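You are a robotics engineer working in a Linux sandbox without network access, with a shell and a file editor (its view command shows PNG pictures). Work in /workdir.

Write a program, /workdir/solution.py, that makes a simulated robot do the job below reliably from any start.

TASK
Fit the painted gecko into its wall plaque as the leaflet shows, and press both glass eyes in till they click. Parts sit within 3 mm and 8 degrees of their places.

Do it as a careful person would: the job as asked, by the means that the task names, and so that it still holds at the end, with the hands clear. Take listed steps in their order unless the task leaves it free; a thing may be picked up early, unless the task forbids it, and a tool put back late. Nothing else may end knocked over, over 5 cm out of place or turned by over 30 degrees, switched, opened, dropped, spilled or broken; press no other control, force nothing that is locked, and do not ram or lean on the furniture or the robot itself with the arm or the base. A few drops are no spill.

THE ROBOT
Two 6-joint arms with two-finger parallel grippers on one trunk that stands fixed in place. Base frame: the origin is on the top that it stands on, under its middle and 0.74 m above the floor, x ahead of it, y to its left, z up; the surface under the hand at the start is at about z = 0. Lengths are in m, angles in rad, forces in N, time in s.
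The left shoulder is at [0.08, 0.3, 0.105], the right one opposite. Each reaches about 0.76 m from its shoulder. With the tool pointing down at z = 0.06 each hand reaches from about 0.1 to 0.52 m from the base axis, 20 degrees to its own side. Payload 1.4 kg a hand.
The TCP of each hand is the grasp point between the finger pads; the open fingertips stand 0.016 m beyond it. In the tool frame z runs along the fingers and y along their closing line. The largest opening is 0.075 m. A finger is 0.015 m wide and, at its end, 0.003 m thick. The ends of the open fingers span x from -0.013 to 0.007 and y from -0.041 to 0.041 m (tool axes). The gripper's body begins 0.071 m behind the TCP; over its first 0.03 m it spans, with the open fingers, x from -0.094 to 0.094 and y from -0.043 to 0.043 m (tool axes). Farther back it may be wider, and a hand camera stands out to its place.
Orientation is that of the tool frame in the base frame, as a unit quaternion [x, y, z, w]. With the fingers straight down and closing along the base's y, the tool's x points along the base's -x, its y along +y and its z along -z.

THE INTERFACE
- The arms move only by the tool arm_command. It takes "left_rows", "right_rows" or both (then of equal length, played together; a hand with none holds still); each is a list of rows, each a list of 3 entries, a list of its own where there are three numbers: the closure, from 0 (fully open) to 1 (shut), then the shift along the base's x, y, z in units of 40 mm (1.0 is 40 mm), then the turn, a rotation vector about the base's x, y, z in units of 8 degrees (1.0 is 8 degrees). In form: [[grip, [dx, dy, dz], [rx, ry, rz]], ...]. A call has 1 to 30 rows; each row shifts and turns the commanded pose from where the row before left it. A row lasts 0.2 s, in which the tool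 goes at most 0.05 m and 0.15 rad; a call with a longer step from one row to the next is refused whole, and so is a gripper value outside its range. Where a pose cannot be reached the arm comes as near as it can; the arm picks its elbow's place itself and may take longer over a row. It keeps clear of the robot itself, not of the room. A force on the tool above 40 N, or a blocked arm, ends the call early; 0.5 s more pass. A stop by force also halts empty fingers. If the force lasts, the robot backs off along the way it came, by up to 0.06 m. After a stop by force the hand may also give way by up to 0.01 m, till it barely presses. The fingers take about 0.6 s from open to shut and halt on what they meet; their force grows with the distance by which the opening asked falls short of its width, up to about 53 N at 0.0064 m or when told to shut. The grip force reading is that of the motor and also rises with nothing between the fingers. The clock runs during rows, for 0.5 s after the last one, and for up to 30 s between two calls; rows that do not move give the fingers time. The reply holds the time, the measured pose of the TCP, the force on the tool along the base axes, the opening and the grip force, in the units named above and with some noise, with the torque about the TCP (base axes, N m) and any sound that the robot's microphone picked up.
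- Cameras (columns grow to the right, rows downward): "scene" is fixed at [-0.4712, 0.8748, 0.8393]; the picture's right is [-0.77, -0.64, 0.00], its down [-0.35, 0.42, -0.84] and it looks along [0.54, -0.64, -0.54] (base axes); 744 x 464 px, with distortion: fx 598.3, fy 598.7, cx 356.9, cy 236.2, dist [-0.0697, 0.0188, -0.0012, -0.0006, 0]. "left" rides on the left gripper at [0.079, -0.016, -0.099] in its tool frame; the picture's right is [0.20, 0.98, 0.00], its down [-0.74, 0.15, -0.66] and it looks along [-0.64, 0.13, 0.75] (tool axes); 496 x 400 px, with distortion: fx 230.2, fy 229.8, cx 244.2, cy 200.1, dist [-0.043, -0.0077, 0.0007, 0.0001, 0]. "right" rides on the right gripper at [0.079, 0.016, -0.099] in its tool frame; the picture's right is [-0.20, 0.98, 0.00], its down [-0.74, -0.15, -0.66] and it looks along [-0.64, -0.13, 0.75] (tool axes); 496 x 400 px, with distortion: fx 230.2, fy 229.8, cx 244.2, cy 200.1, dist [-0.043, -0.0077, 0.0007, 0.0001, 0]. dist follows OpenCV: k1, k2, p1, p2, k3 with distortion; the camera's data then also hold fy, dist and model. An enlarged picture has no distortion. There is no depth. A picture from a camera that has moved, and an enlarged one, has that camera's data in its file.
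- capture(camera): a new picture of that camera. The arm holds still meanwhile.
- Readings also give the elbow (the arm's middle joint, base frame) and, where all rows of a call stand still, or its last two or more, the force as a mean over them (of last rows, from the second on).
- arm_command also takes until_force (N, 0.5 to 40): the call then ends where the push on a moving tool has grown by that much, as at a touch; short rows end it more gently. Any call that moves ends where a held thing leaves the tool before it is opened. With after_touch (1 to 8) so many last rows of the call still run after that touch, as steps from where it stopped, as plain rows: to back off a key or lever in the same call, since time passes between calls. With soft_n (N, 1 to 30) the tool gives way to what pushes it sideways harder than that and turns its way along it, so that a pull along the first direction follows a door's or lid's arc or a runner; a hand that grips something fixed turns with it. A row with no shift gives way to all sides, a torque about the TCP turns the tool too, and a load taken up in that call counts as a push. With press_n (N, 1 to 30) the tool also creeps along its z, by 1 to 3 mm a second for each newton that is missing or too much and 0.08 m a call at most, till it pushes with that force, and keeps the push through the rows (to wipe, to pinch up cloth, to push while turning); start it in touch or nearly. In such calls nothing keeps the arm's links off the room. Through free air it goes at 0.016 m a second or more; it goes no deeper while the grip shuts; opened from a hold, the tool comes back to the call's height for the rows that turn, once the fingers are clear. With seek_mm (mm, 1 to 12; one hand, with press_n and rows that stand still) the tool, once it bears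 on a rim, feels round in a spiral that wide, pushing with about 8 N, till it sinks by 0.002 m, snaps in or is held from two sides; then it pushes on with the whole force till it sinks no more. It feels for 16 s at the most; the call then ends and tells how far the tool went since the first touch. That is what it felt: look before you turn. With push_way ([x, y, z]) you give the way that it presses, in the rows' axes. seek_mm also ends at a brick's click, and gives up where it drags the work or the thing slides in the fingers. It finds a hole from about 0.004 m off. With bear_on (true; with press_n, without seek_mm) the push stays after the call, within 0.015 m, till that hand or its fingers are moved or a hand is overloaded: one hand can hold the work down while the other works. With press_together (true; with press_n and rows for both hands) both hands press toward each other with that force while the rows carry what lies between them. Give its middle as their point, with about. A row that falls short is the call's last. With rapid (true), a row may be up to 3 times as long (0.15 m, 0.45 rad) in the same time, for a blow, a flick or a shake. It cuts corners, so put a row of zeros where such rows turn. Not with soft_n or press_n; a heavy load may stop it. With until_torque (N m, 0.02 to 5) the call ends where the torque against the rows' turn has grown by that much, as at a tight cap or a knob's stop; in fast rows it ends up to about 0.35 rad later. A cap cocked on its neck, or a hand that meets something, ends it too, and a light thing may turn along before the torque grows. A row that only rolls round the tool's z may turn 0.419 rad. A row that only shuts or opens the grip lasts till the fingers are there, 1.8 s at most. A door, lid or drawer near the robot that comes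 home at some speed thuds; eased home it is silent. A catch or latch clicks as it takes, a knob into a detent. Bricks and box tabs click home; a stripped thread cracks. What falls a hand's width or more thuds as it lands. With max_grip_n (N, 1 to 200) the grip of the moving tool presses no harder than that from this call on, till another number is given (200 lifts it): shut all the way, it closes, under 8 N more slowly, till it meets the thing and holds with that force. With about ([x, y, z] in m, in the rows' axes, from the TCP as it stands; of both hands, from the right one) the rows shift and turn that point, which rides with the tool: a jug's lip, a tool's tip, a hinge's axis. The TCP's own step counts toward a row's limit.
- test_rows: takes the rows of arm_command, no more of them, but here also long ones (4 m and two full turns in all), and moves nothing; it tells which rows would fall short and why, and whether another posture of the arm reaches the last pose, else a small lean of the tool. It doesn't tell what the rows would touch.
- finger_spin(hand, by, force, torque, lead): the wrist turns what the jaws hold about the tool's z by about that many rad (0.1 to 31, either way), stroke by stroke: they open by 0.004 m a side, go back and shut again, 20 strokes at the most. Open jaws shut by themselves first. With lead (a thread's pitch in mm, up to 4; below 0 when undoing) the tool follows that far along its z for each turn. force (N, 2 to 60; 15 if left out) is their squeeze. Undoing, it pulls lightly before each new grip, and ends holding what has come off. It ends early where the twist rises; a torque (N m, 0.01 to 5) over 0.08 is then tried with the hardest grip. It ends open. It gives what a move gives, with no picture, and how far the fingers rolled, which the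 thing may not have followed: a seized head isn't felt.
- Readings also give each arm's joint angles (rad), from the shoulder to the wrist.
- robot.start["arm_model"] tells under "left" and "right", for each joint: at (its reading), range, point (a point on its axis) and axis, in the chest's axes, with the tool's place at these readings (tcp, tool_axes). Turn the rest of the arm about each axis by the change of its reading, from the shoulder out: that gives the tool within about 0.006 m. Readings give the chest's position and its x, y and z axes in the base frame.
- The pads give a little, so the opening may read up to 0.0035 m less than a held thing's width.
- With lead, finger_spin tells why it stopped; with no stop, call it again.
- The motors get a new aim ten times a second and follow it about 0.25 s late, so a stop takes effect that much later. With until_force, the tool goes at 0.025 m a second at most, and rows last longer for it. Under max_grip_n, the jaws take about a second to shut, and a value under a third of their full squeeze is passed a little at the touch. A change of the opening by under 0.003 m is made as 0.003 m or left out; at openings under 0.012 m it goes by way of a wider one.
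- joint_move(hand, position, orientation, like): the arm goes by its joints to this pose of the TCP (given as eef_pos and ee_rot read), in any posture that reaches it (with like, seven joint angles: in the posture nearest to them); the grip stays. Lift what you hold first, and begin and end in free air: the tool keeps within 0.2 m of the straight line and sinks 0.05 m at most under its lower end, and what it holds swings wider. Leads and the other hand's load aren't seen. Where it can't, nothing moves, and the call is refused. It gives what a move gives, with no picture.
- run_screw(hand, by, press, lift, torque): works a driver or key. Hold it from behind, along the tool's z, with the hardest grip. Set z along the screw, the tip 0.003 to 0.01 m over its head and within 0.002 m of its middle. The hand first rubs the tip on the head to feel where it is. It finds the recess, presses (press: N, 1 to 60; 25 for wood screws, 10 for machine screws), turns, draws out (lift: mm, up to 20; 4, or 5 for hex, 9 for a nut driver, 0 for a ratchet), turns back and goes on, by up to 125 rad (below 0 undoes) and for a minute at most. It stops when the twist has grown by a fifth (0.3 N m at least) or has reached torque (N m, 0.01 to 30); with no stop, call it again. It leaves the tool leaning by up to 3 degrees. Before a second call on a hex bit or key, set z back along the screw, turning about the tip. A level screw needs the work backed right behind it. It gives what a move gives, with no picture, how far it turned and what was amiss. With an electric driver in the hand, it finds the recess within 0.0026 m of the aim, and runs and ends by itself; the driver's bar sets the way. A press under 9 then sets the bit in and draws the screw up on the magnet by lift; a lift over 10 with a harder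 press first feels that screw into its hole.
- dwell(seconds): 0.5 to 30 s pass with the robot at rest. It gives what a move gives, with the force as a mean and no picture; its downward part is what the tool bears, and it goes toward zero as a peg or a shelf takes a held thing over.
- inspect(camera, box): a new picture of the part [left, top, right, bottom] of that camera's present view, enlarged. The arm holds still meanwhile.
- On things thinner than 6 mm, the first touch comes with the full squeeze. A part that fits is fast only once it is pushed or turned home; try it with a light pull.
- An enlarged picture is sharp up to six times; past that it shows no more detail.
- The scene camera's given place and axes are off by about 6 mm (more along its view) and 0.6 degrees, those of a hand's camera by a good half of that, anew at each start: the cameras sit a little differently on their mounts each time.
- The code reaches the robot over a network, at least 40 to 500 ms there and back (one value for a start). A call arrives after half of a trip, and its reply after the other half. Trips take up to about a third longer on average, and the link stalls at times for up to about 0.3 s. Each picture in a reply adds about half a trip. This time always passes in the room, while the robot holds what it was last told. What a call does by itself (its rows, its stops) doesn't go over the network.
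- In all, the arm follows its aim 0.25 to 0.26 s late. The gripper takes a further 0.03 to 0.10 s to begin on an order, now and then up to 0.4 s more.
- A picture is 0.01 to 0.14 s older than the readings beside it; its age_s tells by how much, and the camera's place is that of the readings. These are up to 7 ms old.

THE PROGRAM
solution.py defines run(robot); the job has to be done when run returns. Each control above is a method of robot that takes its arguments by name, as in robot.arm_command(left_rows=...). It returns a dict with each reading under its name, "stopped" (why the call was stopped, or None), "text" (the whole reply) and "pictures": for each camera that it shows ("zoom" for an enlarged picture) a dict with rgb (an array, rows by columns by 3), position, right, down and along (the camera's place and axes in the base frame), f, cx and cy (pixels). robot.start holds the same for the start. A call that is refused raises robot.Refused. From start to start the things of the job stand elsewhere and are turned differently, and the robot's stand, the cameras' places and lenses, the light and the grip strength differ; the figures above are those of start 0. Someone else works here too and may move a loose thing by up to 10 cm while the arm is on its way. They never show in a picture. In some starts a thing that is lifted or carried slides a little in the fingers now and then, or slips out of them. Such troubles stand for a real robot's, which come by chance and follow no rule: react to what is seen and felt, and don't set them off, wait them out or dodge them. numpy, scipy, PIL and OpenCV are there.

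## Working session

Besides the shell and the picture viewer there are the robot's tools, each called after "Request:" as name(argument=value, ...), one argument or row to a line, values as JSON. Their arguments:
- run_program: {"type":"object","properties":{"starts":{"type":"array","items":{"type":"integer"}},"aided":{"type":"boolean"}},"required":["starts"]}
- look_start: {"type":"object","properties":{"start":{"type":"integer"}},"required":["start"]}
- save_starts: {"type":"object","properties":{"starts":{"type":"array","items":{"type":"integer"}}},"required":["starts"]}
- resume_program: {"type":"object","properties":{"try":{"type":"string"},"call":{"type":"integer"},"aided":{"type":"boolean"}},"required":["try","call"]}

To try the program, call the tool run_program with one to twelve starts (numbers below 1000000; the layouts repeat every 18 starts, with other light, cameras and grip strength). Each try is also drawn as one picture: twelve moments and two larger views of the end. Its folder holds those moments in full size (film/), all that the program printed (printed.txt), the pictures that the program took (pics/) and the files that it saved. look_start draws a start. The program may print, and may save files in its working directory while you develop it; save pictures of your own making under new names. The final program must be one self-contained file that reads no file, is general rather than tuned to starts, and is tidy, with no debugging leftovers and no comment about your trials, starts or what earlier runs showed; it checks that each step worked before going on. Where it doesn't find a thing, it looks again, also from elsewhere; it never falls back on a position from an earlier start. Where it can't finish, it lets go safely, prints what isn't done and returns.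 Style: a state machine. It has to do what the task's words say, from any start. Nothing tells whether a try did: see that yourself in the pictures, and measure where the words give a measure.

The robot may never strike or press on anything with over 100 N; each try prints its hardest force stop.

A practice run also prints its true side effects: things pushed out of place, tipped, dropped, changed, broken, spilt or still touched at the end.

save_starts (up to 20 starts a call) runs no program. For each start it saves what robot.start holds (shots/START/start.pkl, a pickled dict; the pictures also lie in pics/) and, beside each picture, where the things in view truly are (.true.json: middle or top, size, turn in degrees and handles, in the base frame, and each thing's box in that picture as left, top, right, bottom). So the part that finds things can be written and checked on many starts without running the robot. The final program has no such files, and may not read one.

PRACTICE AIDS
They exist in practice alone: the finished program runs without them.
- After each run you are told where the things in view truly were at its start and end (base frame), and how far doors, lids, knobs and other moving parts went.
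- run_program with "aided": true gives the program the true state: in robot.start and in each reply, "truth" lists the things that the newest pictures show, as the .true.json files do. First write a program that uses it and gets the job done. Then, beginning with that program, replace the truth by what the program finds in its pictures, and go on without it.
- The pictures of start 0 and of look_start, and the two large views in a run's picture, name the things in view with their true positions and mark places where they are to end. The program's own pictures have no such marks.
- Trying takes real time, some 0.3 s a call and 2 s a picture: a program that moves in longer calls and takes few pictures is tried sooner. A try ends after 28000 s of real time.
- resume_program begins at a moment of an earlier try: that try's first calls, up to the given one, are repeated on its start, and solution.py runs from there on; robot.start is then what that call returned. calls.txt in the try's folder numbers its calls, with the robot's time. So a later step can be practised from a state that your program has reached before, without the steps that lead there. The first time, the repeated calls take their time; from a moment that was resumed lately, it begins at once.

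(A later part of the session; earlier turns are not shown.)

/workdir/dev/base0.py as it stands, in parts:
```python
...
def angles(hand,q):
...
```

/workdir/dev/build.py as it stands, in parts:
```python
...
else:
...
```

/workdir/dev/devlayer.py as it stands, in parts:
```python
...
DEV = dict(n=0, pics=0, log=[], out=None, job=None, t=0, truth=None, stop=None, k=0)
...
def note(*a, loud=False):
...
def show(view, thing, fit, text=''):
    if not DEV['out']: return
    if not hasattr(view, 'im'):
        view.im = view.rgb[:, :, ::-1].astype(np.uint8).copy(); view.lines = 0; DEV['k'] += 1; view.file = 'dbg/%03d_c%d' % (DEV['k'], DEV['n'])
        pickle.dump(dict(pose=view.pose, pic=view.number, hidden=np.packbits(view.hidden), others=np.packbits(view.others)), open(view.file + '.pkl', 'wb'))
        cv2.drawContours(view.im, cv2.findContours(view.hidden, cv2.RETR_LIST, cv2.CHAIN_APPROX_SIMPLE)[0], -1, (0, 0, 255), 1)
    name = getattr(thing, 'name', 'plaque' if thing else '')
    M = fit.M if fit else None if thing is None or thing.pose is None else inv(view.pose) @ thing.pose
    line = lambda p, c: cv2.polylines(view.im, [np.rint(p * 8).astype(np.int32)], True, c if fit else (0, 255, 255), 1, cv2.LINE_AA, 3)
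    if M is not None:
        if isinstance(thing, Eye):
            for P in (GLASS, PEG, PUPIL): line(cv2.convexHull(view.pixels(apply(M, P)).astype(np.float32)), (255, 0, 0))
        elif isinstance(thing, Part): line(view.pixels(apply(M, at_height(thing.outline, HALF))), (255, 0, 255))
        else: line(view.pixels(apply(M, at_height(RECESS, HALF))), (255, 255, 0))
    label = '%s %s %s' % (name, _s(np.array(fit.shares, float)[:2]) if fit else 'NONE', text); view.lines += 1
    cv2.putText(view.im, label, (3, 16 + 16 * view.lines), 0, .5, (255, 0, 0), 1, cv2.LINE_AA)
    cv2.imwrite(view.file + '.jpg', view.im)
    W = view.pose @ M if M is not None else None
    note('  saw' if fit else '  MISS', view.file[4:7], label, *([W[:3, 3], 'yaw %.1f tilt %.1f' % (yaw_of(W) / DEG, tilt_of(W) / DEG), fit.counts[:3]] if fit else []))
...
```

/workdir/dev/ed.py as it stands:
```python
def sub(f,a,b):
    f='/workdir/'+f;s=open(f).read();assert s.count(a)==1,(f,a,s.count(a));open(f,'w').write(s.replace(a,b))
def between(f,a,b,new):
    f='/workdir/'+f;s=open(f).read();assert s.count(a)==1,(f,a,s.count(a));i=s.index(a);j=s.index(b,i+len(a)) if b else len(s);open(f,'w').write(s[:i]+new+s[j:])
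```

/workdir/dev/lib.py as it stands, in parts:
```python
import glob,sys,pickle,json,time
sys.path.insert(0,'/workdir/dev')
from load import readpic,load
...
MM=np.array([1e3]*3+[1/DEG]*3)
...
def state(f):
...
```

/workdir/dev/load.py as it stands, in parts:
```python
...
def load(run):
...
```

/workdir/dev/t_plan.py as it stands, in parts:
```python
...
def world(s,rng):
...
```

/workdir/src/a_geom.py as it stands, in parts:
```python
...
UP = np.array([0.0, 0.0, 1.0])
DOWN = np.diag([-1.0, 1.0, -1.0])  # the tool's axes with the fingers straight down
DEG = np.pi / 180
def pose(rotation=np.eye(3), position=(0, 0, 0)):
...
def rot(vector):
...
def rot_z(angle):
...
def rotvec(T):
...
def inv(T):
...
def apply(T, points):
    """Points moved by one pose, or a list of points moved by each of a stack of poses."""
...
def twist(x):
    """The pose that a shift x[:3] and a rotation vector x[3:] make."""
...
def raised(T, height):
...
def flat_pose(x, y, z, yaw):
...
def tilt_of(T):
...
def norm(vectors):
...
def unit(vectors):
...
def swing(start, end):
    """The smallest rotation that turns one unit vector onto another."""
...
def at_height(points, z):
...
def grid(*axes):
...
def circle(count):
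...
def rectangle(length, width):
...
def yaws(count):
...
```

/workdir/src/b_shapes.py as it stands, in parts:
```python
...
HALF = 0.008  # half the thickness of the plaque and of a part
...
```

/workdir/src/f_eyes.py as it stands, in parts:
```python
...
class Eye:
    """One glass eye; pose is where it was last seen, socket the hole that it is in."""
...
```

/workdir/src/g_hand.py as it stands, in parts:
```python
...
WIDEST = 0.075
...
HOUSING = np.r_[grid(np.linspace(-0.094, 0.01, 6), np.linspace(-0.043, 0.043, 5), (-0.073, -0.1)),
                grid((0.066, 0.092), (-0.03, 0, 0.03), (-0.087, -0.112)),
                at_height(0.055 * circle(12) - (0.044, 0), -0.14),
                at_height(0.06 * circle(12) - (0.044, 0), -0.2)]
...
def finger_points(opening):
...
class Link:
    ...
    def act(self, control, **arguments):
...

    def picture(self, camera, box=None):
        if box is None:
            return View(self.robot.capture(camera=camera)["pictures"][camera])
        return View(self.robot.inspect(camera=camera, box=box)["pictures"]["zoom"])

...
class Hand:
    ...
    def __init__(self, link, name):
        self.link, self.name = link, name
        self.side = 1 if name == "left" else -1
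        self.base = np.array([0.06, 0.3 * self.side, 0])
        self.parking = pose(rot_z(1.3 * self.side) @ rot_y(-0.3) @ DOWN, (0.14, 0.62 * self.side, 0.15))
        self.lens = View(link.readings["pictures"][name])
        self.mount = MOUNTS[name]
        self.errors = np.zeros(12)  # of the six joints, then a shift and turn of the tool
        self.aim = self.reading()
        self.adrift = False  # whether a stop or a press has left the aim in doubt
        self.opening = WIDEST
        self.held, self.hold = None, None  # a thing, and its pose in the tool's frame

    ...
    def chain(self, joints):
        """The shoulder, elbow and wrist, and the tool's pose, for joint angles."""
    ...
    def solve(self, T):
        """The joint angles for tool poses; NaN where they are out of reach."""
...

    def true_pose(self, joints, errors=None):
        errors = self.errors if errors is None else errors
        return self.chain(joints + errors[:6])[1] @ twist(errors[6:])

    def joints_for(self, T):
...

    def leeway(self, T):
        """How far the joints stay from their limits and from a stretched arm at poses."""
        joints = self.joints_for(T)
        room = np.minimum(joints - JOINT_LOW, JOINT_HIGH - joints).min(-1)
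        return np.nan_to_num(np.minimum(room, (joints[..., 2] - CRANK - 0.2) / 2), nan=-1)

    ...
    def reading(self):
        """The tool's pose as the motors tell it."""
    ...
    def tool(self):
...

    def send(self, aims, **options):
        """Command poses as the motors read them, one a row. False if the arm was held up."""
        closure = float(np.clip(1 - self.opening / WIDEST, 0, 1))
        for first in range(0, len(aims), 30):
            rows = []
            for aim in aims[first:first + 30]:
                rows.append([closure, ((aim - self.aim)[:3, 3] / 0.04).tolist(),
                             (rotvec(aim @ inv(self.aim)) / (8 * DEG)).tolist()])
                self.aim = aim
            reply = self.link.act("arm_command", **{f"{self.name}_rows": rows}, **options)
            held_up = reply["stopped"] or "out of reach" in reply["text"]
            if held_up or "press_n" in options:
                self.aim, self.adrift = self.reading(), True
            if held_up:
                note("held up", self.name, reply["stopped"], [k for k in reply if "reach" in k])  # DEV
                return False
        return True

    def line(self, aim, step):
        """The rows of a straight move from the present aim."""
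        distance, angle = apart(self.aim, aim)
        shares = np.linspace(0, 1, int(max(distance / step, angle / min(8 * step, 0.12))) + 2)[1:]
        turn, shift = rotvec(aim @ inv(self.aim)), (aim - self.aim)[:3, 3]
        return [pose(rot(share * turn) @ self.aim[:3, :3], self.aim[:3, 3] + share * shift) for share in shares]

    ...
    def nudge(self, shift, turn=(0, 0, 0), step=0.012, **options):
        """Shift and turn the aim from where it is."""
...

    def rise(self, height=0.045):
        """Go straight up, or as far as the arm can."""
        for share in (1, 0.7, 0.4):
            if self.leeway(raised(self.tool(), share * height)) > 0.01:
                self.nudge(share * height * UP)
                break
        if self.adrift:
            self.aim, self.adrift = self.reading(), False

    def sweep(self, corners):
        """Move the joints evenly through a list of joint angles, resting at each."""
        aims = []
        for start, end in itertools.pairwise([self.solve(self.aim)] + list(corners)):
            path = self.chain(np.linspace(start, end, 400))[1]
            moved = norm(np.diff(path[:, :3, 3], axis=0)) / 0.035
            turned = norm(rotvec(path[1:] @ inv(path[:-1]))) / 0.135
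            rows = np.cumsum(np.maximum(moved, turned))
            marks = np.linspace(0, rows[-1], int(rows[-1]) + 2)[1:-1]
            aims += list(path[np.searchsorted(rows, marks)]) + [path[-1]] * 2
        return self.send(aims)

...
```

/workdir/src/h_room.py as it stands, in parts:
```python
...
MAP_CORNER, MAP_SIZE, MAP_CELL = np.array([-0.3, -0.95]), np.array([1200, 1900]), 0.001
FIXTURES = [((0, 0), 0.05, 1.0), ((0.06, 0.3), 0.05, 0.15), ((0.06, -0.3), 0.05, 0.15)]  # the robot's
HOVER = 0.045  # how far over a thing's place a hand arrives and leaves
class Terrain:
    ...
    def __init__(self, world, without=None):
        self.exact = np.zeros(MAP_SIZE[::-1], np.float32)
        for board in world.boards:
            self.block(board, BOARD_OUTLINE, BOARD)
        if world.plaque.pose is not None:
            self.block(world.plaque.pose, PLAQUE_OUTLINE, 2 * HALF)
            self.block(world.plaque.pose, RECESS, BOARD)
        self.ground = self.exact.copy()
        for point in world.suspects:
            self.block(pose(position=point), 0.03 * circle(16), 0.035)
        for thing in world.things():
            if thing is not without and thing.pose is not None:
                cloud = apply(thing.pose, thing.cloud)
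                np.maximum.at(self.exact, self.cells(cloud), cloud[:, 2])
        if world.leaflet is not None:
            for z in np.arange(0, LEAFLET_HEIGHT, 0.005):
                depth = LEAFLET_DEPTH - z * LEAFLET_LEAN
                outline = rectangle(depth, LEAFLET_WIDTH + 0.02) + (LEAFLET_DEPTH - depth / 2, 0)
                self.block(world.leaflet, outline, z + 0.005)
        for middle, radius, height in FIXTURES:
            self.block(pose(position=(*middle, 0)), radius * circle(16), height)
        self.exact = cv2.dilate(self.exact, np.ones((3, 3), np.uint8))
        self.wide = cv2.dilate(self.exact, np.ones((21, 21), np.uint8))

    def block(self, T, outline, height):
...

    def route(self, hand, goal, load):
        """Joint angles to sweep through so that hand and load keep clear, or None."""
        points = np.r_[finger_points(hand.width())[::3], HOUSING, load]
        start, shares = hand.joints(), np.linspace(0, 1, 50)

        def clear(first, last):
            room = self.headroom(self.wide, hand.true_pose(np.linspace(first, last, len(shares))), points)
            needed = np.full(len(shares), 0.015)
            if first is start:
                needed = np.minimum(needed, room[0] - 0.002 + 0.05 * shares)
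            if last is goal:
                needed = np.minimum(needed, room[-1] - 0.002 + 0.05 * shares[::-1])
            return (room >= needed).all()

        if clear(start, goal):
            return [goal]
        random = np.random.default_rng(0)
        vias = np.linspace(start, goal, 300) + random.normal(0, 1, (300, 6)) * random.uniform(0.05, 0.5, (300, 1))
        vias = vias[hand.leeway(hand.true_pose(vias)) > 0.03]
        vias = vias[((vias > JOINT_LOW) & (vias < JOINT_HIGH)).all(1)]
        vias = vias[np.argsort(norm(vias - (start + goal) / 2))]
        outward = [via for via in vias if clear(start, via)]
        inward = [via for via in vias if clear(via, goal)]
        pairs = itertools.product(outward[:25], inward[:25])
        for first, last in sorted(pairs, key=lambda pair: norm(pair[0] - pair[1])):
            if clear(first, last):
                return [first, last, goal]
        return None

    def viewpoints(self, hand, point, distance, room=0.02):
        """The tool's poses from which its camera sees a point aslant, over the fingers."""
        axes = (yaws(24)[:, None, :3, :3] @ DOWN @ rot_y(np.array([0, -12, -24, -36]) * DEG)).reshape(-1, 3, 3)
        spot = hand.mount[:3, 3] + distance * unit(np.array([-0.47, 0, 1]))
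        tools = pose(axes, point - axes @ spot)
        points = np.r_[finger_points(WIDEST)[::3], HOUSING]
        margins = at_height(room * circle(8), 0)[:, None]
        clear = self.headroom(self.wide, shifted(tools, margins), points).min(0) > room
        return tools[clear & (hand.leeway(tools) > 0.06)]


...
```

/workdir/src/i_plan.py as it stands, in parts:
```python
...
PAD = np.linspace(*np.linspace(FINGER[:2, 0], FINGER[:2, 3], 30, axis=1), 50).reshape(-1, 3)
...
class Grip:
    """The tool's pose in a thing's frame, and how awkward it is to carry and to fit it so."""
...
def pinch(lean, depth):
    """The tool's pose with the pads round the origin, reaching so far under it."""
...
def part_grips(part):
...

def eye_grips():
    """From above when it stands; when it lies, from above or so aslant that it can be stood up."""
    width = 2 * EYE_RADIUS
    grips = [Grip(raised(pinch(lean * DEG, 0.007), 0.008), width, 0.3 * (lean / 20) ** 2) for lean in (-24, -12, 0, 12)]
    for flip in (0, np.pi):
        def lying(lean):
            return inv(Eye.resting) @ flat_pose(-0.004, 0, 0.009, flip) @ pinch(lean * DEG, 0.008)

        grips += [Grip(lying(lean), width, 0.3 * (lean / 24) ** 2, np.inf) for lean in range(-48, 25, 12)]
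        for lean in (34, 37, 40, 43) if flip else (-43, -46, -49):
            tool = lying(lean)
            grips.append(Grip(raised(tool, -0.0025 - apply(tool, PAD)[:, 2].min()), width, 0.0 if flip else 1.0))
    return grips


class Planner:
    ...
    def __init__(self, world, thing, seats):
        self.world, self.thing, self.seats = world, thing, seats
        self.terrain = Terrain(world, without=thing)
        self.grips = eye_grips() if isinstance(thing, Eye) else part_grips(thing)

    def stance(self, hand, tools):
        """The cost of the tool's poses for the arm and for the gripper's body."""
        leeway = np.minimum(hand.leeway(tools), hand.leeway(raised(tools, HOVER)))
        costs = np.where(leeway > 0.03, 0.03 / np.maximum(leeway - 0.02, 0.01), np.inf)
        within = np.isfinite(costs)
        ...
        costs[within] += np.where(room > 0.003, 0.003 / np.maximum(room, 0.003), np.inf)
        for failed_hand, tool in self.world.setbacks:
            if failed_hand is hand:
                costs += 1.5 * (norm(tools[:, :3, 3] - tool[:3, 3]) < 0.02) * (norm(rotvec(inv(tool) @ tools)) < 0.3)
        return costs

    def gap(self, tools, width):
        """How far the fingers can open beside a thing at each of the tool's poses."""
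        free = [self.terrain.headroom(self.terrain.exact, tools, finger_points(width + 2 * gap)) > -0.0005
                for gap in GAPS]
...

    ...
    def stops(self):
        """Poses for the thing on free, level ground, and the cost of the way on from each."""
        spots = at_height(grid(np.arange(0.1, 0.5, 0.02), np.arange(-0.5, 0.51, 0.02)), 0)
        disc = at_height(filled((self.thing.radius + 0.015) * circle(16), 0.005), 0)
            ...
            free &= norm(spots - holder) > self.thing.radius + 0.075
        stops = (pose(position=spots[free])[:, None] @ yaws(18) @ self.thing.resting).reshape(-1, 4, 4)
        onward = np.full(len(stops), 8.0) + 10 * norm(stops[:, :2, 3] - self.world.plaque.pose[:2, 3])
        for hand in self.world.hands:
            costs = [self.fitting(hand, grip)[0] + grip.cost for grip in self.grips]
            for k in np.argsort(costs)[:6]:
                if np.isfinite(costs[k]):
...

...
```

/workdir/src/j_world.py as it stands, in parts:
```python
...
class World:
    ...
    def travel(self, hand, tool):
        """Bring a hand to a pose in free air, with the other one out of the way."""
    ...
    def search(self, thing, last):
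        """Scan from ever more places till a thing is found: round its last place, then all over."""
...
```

View /workdir/start0/pics/000_scene.png

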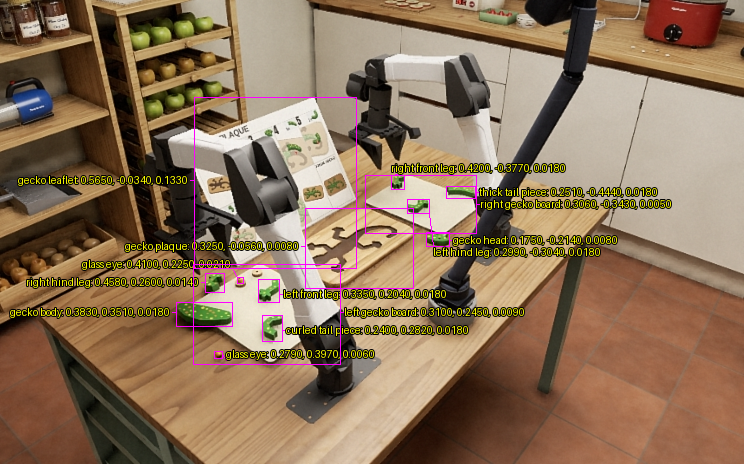

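```bash
cd /workdir; cat > dev/x_tap.py <<'E'
def experiment(job):
    out=[];rng=np.random.default_rng(0);w=job.world
    PAT={'A':[(6,0),(0,0)],
         'A2':[(10,0),(10,0),(5,0),(0,0)],
         'B':[(8,2),(4,0),(0,0)],
         'B2':[(8,2),(8,2),(5,0),(5,0),(0,0)],
         'C':[(10,3),(10,3),(8,1.5),(6,0),(3,0),(0,0)],
         'D':[(8,3),(8,3),(0,0)],
         'E':[(12,3),(12,3),(9,2),(6,1),(3,0),(0,0)],
         'F':[(10,3),(10,3),(7,0),(0,0)],
         'G':[(8,2),(8,2),(7,1.5),(6,1),(5,.5),(4,0),(3,0),(2,0),(1,0),(0,0)]}
    for hand in w.hands: hand.sweep([hand.joints_for(hand.parking)])
    for hand,p,yaw in((w.hands[0],(.33,.06,.07),-20),(w.hands[1],(.33,.08,.07),80)):
        T=pose(rot_z(yaw*DEG)@DOWN,p)
        hand.sweep([hand.joints_for(raised(T,.05)),hand.joints_for(T)])
        rad=unit((T[:3,3]-hand.base)*(1,1,0));tan=np.cross(UP,rad)
        ws=[a*rad+b*tan*.5+c*UP*.5 for a in(1,) for b in(-1,0,1) for c in(-1,0,1)]
        def dq(wv): return hand.solve(pose(rot(wv*2*DEG)@T[:3,:3],T[:3,3]+.008*UP))-hand.solve(T)
        wv=max(ws,key=lambda v:abs(dq(v)).min());note(dq(wv)*1e3,(hand.solve(raised(T,.008))-hand.solve(T))*1e3,loud=True)
        for name,pat in PAT.items():
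            E=[];Q=[]
            for k in range(13):
                A=pose(rot(rng.normal(0,.004,3))@T[:3,:3],T[:3,3]+rng.normal(0,.0006,3))
                hand.send([pose(rot(wv*a*DEG)@A[:3,:3],A[:3,3]+z*1e-3*UP) for z,a in pat])
                R=hand.reading();E.append(np.r_[(R-A)[:3,3]@np.array([rad,tan,UP]).T,rotvec(R@inv(A))]*MM);Q.append((hand.solve(R)-hand.solve(A))*1e3)
            E=np.array(E)[1:];Q=np.array(Q)[1:];note(hand.name[0],name,'sd',E.std(0),'q',Q.std(0),loud=True);out.append((hand.name,name,E,Q))
        hand.sweep([hand.joints_for(raised(T,.06)),hand.joints_for(hand.parking)])
    pickle.dump(out,open('tap.pkl','wb'))
E
python3 dev/build.py dev dev/x_tap.py
cat > dev/an7.py <<'E'
from lib import *
import re
D=pickle.load(open('runs/009_start1/self.pkl','rb'))
rows=[]
for name,what,az,z,lean,yaw,Ts,text in D:
    m=re.search(r'row ([\d, ]+)',text) if 'short' in text else None
    bad=np.zeros(len(Ts),bool)
    if m:
        for k in map(int,m.group(1).replace(',',' ').split()):
            if k>7: bad[k-8]=True
    rows.append((name,what,Ts,bad,text,lean,yaw,z))
pickle.dump(rows,open('dev/self.pkl','wb'))
print(len(rows),sum(r[3].any() for r in rows),Counter(re.sub(r'[\d.]+','',r[4].split('(')[-1])[:60] for r in rows))
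E
python3 dev/an7.py
```

```text
2025 lines 100407 bytes
184 162 Counter({"row : the arm would meet the robot's body; short by  m and  ": 162, 'every row is in reach': 22})
```

Request:
run_program(
  starts=[1,6],
  aided=true,
)

```text
start 1: the program ran to its end; ended at 201 s after 121 calls; force stops 0; side effects: none; picture: runs/010_start1/film.png
truly, at the start (base frame, m): gecko plaque middle [0.32, 0.0, 0.008], turned -90.0 degrees; gecko body middle [0.305, 0.388, 0.018], turned 85.0 degrees; gecko head middle [0.175, -0.194, 0.016], turned -43.0 degrees; thick tail piece middle [0.174, -0.418, 0.008], turned -8.0 degrees; curled tail piece middle [0.162, 0.198, 0.014], turned 155.0 degrees; right front leg middle [0.358, -0.377, 0.018], turned -157.0 degrees; left front leg middle [0.335, 0.254, 0.018], turned -105.0 degrees; right hind leg middle [0.2, 0.305, 0.018], turned -136.0 degrees; left hind leg middle [0.303, -0.256, 0.018], turned -60.0 degrees; glass eye middle [0.41, 0.275, 0.021], turned -90.0 degrees; glass eye middle [0.189, 0.43, 0.006], turned -39.0 degrees; left gecko board middle [0.31, 0.295, 0.009], turned -90.0 degrees; right gecko board middle [0.31, -0.295, 0.005], turned -90.0 degrees; gecko leaflet middle [0.572, -0.023, 0.133], turned -91.0 degrees
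truly, at the end (base frame, m): gecko plaque middle [0.32, 0.0, 0.008], turned -90.0 degrees; gecko body middle [0.305, 0.388, 0.018], turned 85.0 degrees; gecko head middle [0.175, -0.194, 0.016], turned -43.0 degrees; thick tail piece middle [0.174, -0.418, 0.008], turned -8.0 degrees; curled tail piece middle [0.162, 0.198, 0.014], turned 155.0 degrees; right front leg middle [0.358, -0.377, 0.018], turned -157.0 degrees; left front leg middle [0.335, 0.254, 0.018], turned -105.0 degrees; right hind leg middle [0.2, 0.305, 0.018], turned -136.0 degrees; left hind leg middle [0.303, -0.256, 0.018], turned -60.0 degrees; glass eye middle [0.41, 0.275, 0.021], turned -90.0 degrees; glass eye middle [0.189, 0.43, 0.006], turned -39.0 degrees; left gecko board middle [0.31, 0.295, 0.009], turned -90.0 degrees; right gecko board middle [0.31, -0.295, 0.005], turned -90.0 degrees
3 t12 [-14.59 14.06 -52.17 54.67 35.34 14.88] [0.00 -2.65 -27.78 30.43 0.00 0.00]
16 t26 l A sd [0.52 0.40 1.07 0.21 0.16 0.15] q [1.45 3.61 3.58 2.31 2.67 2.38]
29 t44 l A2 sd [0.46 0.50 0.96 0.16 0.13 0.13] q [1.77 2.91 2.33 1.86 2.60 2.29]
42 t60 l B sd [0.74 0.41 1.37 0.16 0.22 0.08] q [1.40 3.82 3.65 2.87 2.09 1.88]
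55 t81 l B2 sd [0.49 0.54 0.74 0.09 0.12 0.12] q [1.67 2.68 3.74 2.70 1.76 2.45]
68 t104 l C sd [0.25 0.52 0.47 0.10 0.11 0.12] q [1.42 2.54 3.08 2.40 1.38 1.56]
81 t120 l D sd [0.43 0.49 0.78 0.09 0.10 0.14] q [1.35 2.24 2.48 2.14 1.03 2.69]
94 t143 l E sd [0.47 0.32 0.45 0.13 0.14 0.05] q [1.27 2.50 4.56 4.04 2.25 1.66]
107 t162 l F sd [0.62 0.41 0.97 0.11 0.12 0.10] q [1.16 2.30 5.70 4.64 1.20 1.96]
120 t196 l G sd [0.63 0.40 0.91 0.14 0.18 0.16] q [1.57 2.35 4.17 3.26 2.12 2.62]
  r = _umath_linalg.det(a, signature=signature)
121 t201 Traceback (most recent call last):
  File "solution.py", line 1989, in dev_run
    globals().get('experiment', Job.run)(job)
    ~~~~~~~~~~~~~~~~~~~~~~~~~~~~~~~~~~~~^^^^^
  File "solution.py", line 2012, in experiment
    hand.sweep([hand.joints_for(raised(T,.05)),hand.joints_for(T)])
    ~~~~~~~~~~^^^^^^^^^^^^^^^^^^^^^^^^^^^^^^^^^^^^^^^^^^^^^^^^^^^^^
  File "solution.py", line 1163, in sweep
    turned = norm(rotvec(path[1:] @ inv(path[:-1]))) / 0.135
                  ~~~~~~^^^^^^^^^^^^^^^^^^^^^^^^^^^
  File "solution.py", line 59, in rotvec
    return Rotation.from_matrix(T[..., :3, :3]).as_rotvec()
           ~~~~~~~~~~~~~~~~~~~~^^^^^^^^^^^^^^^^
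  File "scipy/spatial/transform/_rotation.pyx", line 1159, in scipy.spatial.transform._rotation.Rotation.from_matrix
    u, s, vh = gufunc(a, signature=signature)
               ~~~~~~^^^^^^^^^^^^^^^^^^^^^^^^
    raise LinAlgError("SVD did not converge")
numpy.linalg.LinAlgError: SVD did not converge

121 t201 end: calls 121 pics 0 real 167 attempts [0 0 0 0 0 0 0 0 0 0]

start 6: the program ran to its end; ended at 233 s after 121 calls; force stops 0; side effects: none; picture: runs/010_start6/film.png
truly, at the start (base frame, m): gecko plaque middle [0.355, 0.042, 0.008], turned -96.0 degrees; gecko body middle [0.187, 0.193, 0.008], turned 84.0 degrees; gecko head middle [0.384, -0.392, 0.008], turned 95.0 degrees; thick tail piece middle [0.241, -0.309, 0.018], turned 135.0 degrees; curled tail piece middle [0.272, 0.342, 0.018], turned 3.0 degrees; right front leg middle [0.465, -0.38, 0.008], turned -55.0 degrees; left front leg middle [0.385, 0.304, 0.018], turned -105.0 degrees; right hind leg middle [0.368, 0.471, 0.013], turned 156.0 degrees; left hind leg middle [0.353, -0.206, 0.018], turned -60.0 degrees; glass eye middle [0.46, 0.325, 0.021], turned -90.0 degrees; glass eye middle [0.277, 0.442, 0.016], turned -13.0 degrees; left gecko board middle [0.36, 0.345, 0.009], turned -90.0 degrees; right gecko board middle [0.36, -0.245, 0.005], turned -90.0 degrees; gecko leaflet middle [0.616, 0.054, 0.133], turned -90.0 degrees
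truly, at the end (base frame, m): gecko plaque middle [0.355, 0.042, 0.008], turned -96.0 degrees; gecko body middle [0.187, 0.193, 0.008], turned 84.0 degrees; gecko head middle [0.384, -0.392, 0.008], turned 95.0 degrees; thick tail piece middle [0.241, -0.309, 0.018], turned 135.0 degrees; curled tail piece middle [0.272, 0.342, 0.018], turned 3.0 degrees; right front leg middle [0.465, -0.38, 0.008], turned -55.0 degrees; left front leg middle [0.385, 0.304, 0.018], turned -105.0 degrees; right hind leg middle [0.368, 0.471, 0.013], turned 156.0 degrees; left hind leg middle [0.353, -0.206, 0.018], turned -60.0 degrees; glass eye middle [0.46, 0.325, 0.021], turned -90.0 degrees; glass eye middle [0.277, 0.442, 0.016], turned -13.0 degrees; left gecko board middle [0.36, 0.345, 0.009], turned -90.0 degrees; right gecko board middle [0.36, -0.245, 0.005], turned -90.0 degrees
3 t13 [-14.59 14.06 -52.17 54.67 35.34 14.88] [0.00 -2.65 -27.78 30.43 0.00 0.00]
16 t30 l A sd [0.39 0.36 1.52 0.25 0.19 0.15] q [1.17 4.67 4.48 3.99 2.58 1.93]
29 t52 l A2 sd [0.69 0.62 1.10 0.17 0.16 0.13] q [2.00 3.58 5.60 3.53 2.50 2.63]
42 t71 l B sd [0.51 0.34 1.00 0.17 0.17 0.13] q [1.45 3.57 4.75 3.54 2.34 1.90]
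55 t95 l B2 sd [0.34 0.27 0.71 0.09 0.09 0.10] q [1.21 1.91 3.47 3.03 1.54 1.09]
68 t122 l C sd [0.38 0.45 0.89 0.12 0.11 0.12] q [1.55 1.93 4.23 3.60 2.13 3.00]
81 t141 l D sd [0.46 0.55 0.67 0.13 0.11 0.18] q [1.62 2.81 3.44 2.93 1.44 2.96]
94 t168 l E sd [0.51 0.45 0.87 0.11 0.15 0.15] q [1.43 2.75 4.39 3.79 1.68 2.78]
107 t189 l F sd [0.32 0.41 0.60 0.15 0.11 0.12] q [1.11 2.39 3.47 3.51 1.57 2.22]
120 t227 l G sd [0.43 0.36 1.05 0.13 0.12 0.12] q [1.04 2.59 5.96 5.51 1.57 2.18]
  r = _umath_linalg.det(a, signature=signature)
121 t233 Traceback (most recent call last):
  File "solution.py", line 1989, in dev_run
    globals().get('experiment', Job.run)(job)
    ~~~~~~~~~~~~~~~~~~~~~~~~~~~~~~~~~~~~^^^^^
  File "solution.py", line 2012, in experiment
    hand.sweep([hand.joints_for(raised(T,.05)),hand.joints_for(T)])
    ~~~~~~~~~~^^^^^^^^^^^^^^^^^^^^^^^^^^^^^^^^^^^^^^^^^^^^^^^^^^^^^
  File "solution.py", line 1163, in sweep
    turned = norm(rotvec(path[1:] @ inv(path[:-1]))) / 0.135
                  ~~~~~~^^^^^^^^^^^^^^^^^^^^^^^^^^^
  File "solution.py", line 59, in rotvec
    return Rotation.from_matrix(T[..., :3, :3]).as_rotvec()
           ~~~~~~~~~~~~~~~~~~~~^^^^^^^^^^^^^^^^
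  File "scipy/spatial/transform/_rotation.pyx", line 1159, in scipy.spatial.transform._rotation.Rotation.from_matrix
    u, s, vh = gufunc(a, signature=signature)
               ~~~~~~^^^^^^^^^^^^^^^^^^^^^^^^
    raise LinAlgError("SVD did not converge")
numpy.linalg.LinAlgError: SVD did not converge

121 t233 end: calls 121 pics 0 real 194 attempts [0 0 0 0 0 0 0 0 0 0]
```

```bash
cd /workdir; cat > dev/an8.py <<'E'
from lib import *
from scipy.optimize import minimize
R=pickle.load(open('dev/self.pkl','rb'))
def seg(P,a,b):
    t=np.clip((P-a)@(b-a)/((b-a)@(b-a)),0,1);return norm(P-a-t[...,None]*(b-a))
BODY=np.r_[HOUSING[:60],HOUSING[72:]]
def room(x,name,Ts):
    s=1 if name=='left' else -1;base=np.array([.06,.3*s,0])
    cam=apply(Ts,[[.079,-.016*s,-.099]])
    box=apply(Ts,grid(np.linspace(x[7],x[8],5),(-x[9],0,x[9]),(-.073,-.1)))
    wr=apply(Ts,[(-.044,0,z) for z in(-.1,-.13,-.166,-.2)])
    fing=apply(Ts,[(0,0,.01),(-.01,0,-.03)])
    out=[]
    for a,b,r in((base,base+x[0]*UP,x[1]),(x[2]*UP,base+x[2]*UP,x[3]),(0*UP,UP,x[4])):
        out+=[seg(box,a,b).min(1)-r,seg(cam,a,b).min(1)-r-x[5],seg(wr,a,b).min(1)-r-x[6],seg(fing,a,b).min(1)-r-x[10]]
    return np.array(out)
def res(x,det=False):
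    o=[]
    for name,what,Ts,bad,text,lean,yaw,z in R:
        if bad.any():
            k=bad.argmax()
            if k==0: continue
            r=room(x,name,Ts[k-1:k+1]);o.append(r.min(0).mean() if not det else (round(r.min(0).mean()*1e3),what,name[0],lean,yaw,z,r.mean(1).argmin()))
        else:
            r=room(x,name,Ts);o.append(min(r.min(),0) if not det else (round(min(r.min(),0)*1e3),what,name[0],lean,yaw,z,-1))
    return o if det else np.array(o)
x0=np.array([.15,.085,.1,.05,.06,-.005,.04,-.094,.01,.043,0])
f=least_squares(lambda x:np.r_[res(x)/.004,(x-x0)/.04],x0,loss='soft_l1',x_scale=.01)
print(f.x*1e3,res(f.x).std());D=res(f.x,1)
print(sorted(D)[:8],sorted(D)[-8:]);print(Counter(d[-1] for d in D))
E
python3 dev/an8.py
```

```text
[ 124.724   51.512  108.021   14.634   12.297   18.941   -8.043 -116.966   13.241   76.43    32.938] 0.007936580301229651
[(-17, 'pole', 'l', 0, -30, 0.025, np.int64(5)), (-17, 'pole', 'r', 0, 30, 0.025, np.int64(5)), (-14, 'base', 'r', 0, -30, 0.025, np.int64(1)), (-14, 'pole', 'l', 0, 0, 0.08, np.int64(9)), (-14, 'pole', 'r', 0, 0, 0.08, np.int64(9)), (-13, 'base', 'l', 24, 30, 0.025, np.int64(3)), (-13, 'base', 'l', 24, 30, 0.08, np.int64(3)), (-13, 'base', 'r', 24, -30, 0.08, np.int64(3))] [(19, 'base', 'l', 24, 60, 0.08, np.int64(3)), (19, 'base', 'r', 24, -60, 0.08, np.int64(3)), (23, 'base', 'l', -24, 0, 0.025, np.int64(1)), (23, 'base', 'r', -24, 0, 0.025, np.int64(1)), (23, 'pole', 'l', -24, -150, 0.08, np.int64(8)), (23, 'pole', 'r', -24, 150, 0.08, np.int64(8)), (24, 'pole', 'l', -24, 0, 0.025, np.int64(9)), (24, 'pole', 'r', -24, 0, 0.025, np.int64(9))]
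Counter({np.int64(0): 49, np.int64(4): 30, np.int64(8): 26, np.int64(1): 22, -1: 22, np.int64(3): 13, np.int64(5): 12, np.int64(9): 10})
```

```bash
cd /workdir
cat > /tmp/e1.py <<'E'
import sys;sys.path.insert(0,'/workdir/dev')
from ed import *
G='src/g_hand.py'
sub(G,"self.errors = np.zeros(12)  # of the six joints, then a shift and turn of the tool","self.errors = np.zeros(18)  # of the six joints, then of the tool's pose and the base's")
between(G,"    def true_pose(self","    def leeway",'''    def footing(self, errors):
        return pose(position=self.base) @ twist(errors[12:]) @ pose(position=-self.base)

    def true_pose(self, joints, errors=None):
        errors = self.errors if errors is None else errors
        return self.footing(errors) @ self.chain(joints + errors[:6])[1] @ twist(errors[6:12])

    def joints_for(self, T):
        return self.solve(inv(self.footing(self.errors)) @ T @ inv(twist(self.errors[6:12]))) - self.errors[:6]

''')
between(G,"    def send(self","    def line(",'''    def rows(self, aims):
        """The rows that lead through poses as the motors read them."""
        closure = float(np.clip(1 - self.opening / WIDEST, 0, 1))
        return {f"{self.name}_rows": [[closure, ((aim - last)[:3, 3] / 0.04).tolist(),
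                                       (rotvec(aim @ inv(last)) / (8 * DEG)).tolist()]
                                      for last, aim in itertools.pairwise([self.aim, *aims])]}

    def send(self, aims, **options):
        """Command poses, one a row. False if the arm was held up."""
        for first in range(0, len(aims), 30):
            reply = self.link.act("arm_command", **self.rows(aims[first:first + 30]), **options)
            self.aim = aims[first:first + 30][-1]
            held_up = reply["stopped"] or "out of reach" in reply["text"]
            if held_up or "press_n" in options:
                self.aim, self.adrift = self.reading(), True
            if held_up:
                note("held up", self.name, reply["stopped"], reply["text"][:150].replace("\\n", " | "))  # DEV
                return False
        return True

''')
between(G,"    def rise(self","    def sweep(",'''    def tap(self, shift, turn, aside):
        """Lift and come down on a corrected aim. A slight rocking frees joints that stick."""
        aim = pose(rot(turn) @ self.aim[:3, :3], self.aim[:3, 3] + shift)
        outward = unit((aim[:3, 3] - self.base) * (1, 1, 0))
        rocking = rot(2 * DEG * outward + DEG * np.cross(UP, outward))
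        lifted = pose(rocking @ aim[:3, :3], aim[:3, 3] + 0.009 * UP + aside)
        return self.send([lifted, lifted, raised(aim, 0.006), raised(aim, 0.004), aim])

    def rise(self, height=0.045):
        """Go straight up, or as far as the arm can."""
        for share in (1, 0.7, 0.4):
            if self.leeway(raised(self.tool(), share * height)) > 0.01:
                self.nudge(share * height * UP)
                break
        if self.adrift:
            self.aim, self.adrift = self.reading(), False

    def may_sweep(self, corners):
        """Whether the robot finds its own body clear of a way through a list of joint angles."""
        legs = [np.linspace(start, end, 30 // len(corners) + 1)[1:]
                for start, end in itertools.pairwise([self.solve(self.aim)] + list(corners))]
        return np.isfinite(legs).all() and self.link.allows(self.rows(self.chain(np.vstack(legs))[1]))

''')
sub(G,'''    def picture(self, camera, box=None):''','''    def allows(self, rows):
        try:
            return "fall short" not in self.robot.test_rows(**rows)["text"]
        except self.robot.Refused:
            return False

    def picture(self, camera, box=None):''')
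H='src/h_room.py'
between(H,"FIXTURES =","HOVER =",'''FIXTURES = [(rectangle(0.06, 0.6) + (0.03, 0), 0.12), (0.05 * circle(16), 1.0),  # the robot's own
            (0.055 * circle(16) + (0.06, 0.3), 0.17), (0.055 * circle(16) + (0.06, -0.3), 0.17)]
''')
sub(H,'''        for middle, radius, height in FIXTURES:
            self.block(pose(position=(*middle, 0)), radius * circle(16), height)''','''        for outline, height in FIXTURES:
            self.block(pose(), outline, height)''')
sub(H,'''    def route(self, hand, goal, load):
        """Joint angles to sweep through so that hand and load keep clear, or None."""''','''    def routes(self, hand, goal, load):
        """Yield lists of joint angles to sweep through so that hand and load keep clear."""''')
sub(H,"            return [goal]\n","            yield [goal]\n")
between(H,"        pairs = itertools.product(outward","    def viewpoints",'''        while outward and inward:
            pairs = sorted(itertools.product(outward[:25], inward[:25]), key=lambda pair: norm(pair[0] - pair[1]))
            yield from itertools.islice(([first, last, goal] for first, last in pairs if clear(first, last)), 1)
            outward, inward = outward[10:], inward[10:]

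''')
P='src/i_plan.py'
sub(P,'''def eye_grips():''','''def face_grips(part):
    """For a part that stands on its side: across its faces, at its highest point."""
    rim = apply(part.pose, at_height(part.rim, 0))
    top, facing = rim[rim[:, 2] > rim[:, 2].max() - 0.002], np.arctan2(*part.pose[1::-1, 2])
    top = top[norm(top - part.pose[:3, 3]).argmin()]
    return [Grip(inv(part.pose) @ flat_pose(*top, facing + flip * DEG) @ pinch(lean * DEG, 0.01), 2 * HALF,
                 0.3 * (lean / 20) ** 2, np.inf) for flip in (-90, 90) for lean in (-24, -12, 0, 12)]


def nearly_lying(part):
    """The pose on the table from which a part that stands on its side falls face up."""
    normal = part.pose[:3, 2]
    T = pose(swing(normal, unit(unit(normal * (1, 1, 0)) + 1.4 * UP)) @ part.pose[:3, :3])
    return raised(T, -apply(T, part.corners)[:, 2].min())


def eye_grips():''')
sub(P,'''        self.grips = eye_grips() if isinstance(thing, Eye) else part_grips(thing)
''','''        if isinstance(thing, Eye):
            self.grips, self.resting = eye_grips(), thing.resting
        elif tilt_of(thing.pose) > 60 * DEG:
            self.grips, self.resting = face_grips(thing), nearly_lying(thing)
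        else:
            self.grips, self.resting = part_grips(thing), thing.resting
''')
between(P,"        for failed_hand, tool in","        return costs\n",'''        for failed_hand, tool, cost in self.world.setbacks:
            if failed_hand is hand:
                costs += cost * (norm(tools[:, :3, 3] - tool[:3, 3]) < 0.02) * (norm(rotvec(inv(tool) @ tools)) < 0.15)
''')
sub(P,"np.arange(0.1, 0.5, 0.02)","np.arange(0.16, 0.5, 0.02)")
sub(P,"        stops = (pose(position=spots[free])[:, None] @ yaws(18) @ self.thing.resting)","        for hand in self.world.hands:\n            free &= norm(spots - hand.base) > 0.19\n        stops = (pose(position=spots[free])[:, None] @ yaws(18) @ self.resting)")
sub(P,"finger_points(width + 2 * gap)) > -0.0005","finger_points(width + 2 * gap)) > -0.003")
sub(P,"grips.append(Grip(raised(tool, -0.0025 - apply(tool, PAD)[:, 2].min()), width, 0.0 if flip else 1.0))","grips.append(Grip(raised(tool, -0.0025 - apply(tool, PAD)[:, 2].min()), width, 0.0 if flip else 1.0))")
E
python3 /tmp/e1.py
cat > /tmp/t.py <<'E'
import sys;sys.path.insert(0,'/workdir/dev')
from lib import *
for g in eye_grips():
    P=apply(g.tool,PAD);W=apply(Eye.resting,P)
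    on=(abs(P[:,0])<.0004)
    print('tool z in eye',g.tool[:3,2],'fit',g.fitting_cost,'low in eye %.1f'%(P[:,2].min()*1e3),'axis covered from %.1f'%(P[on,2].min()*1e3 if on.any() else 99),'to %.1f'%(P[on,2].max()*1e3 if on.any() else 99),'low lying %.1f'%(W[:,2].min()*1e3),'hous in eye %.0f'%(apply(g.tool,HOUSING)[:,2].min()*1e3),'lying %.0f'%(apply(Eye.resting@g.tool,HOUSING)[:,2].min()*1e3))
E
python3 /tmp/t.py | awk 'NR<5 || /fit 0.0/'
```

```text
tool z in eye [ 0.407  0.    -0.914] fit 0.0 low in eye 1.0 axis covered from 2.8 to 31.7 low lying -7.3 hous in eye 61 lying -124
tool z in eye [ 0.208  0.    -0.978] fit 0.0 low in eye 1.0 axis covered from 2.7 to 29.5 low lying -4.2 hous in eye 84 lying -105
tool z in eye [ 0.  0. -1.] fit 0.0 low in eye 1.0 axis covered from 1.7 to 27.7 low lying -1.5 hous in eye 90 lying -83
tool z in eye [-0.208  0.    -0.978] fit 0.0 low in eye 1.0 axis covered from 1.5 to 27.4 low lying -3.1 hous in eye 69 lying -61
tool z in eye [-0.707  0.    -0.707] fit 0.0 low in eye -2.5 axis covered from 1.7 to 11.7 low lying 1.1 hous in eye -2 lying 18
tool z in eye [-0.669  0.    -0.743] fit 0.0 low in eye -2.5 axis covered from 1.7 to 11.8 low lying 1.1 hous in eye 4 lying 11
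tool z in eye [-0.629  0.    -0.777] fit 0.0 low in eye -2.5 axis covered from 1.4 to 11.9 low lying 1.1 hous in eye 11 lying 4
tool z in eye [-0.809 -0.    -0.588] fit 0.0 low in eye -2.5 axis covered from 0.3 to 23.0 low lying 1.2 hous in eye -11 lying 25
tool z in eye [-0.777 -0.    -0.629] fit 0.0 low in eye -2.5 axis covered from 1.0 to 25.3 low lying 1.2 hous in eye -4 lying 19
tool z in eye [-0.743 -0.    -0.669] fit 0.0 low in eye -2.5 axis covered from 1.3 to 28.1 low lying 1.3 hous in eye 3 lying 12
tool z in eye [-0.707 -0.    -0.707] fit 0.0 low in eye -2.5 axis covered from 1.8 to 32.2 low lying 1.3 hous in eye 10 lying 6
```

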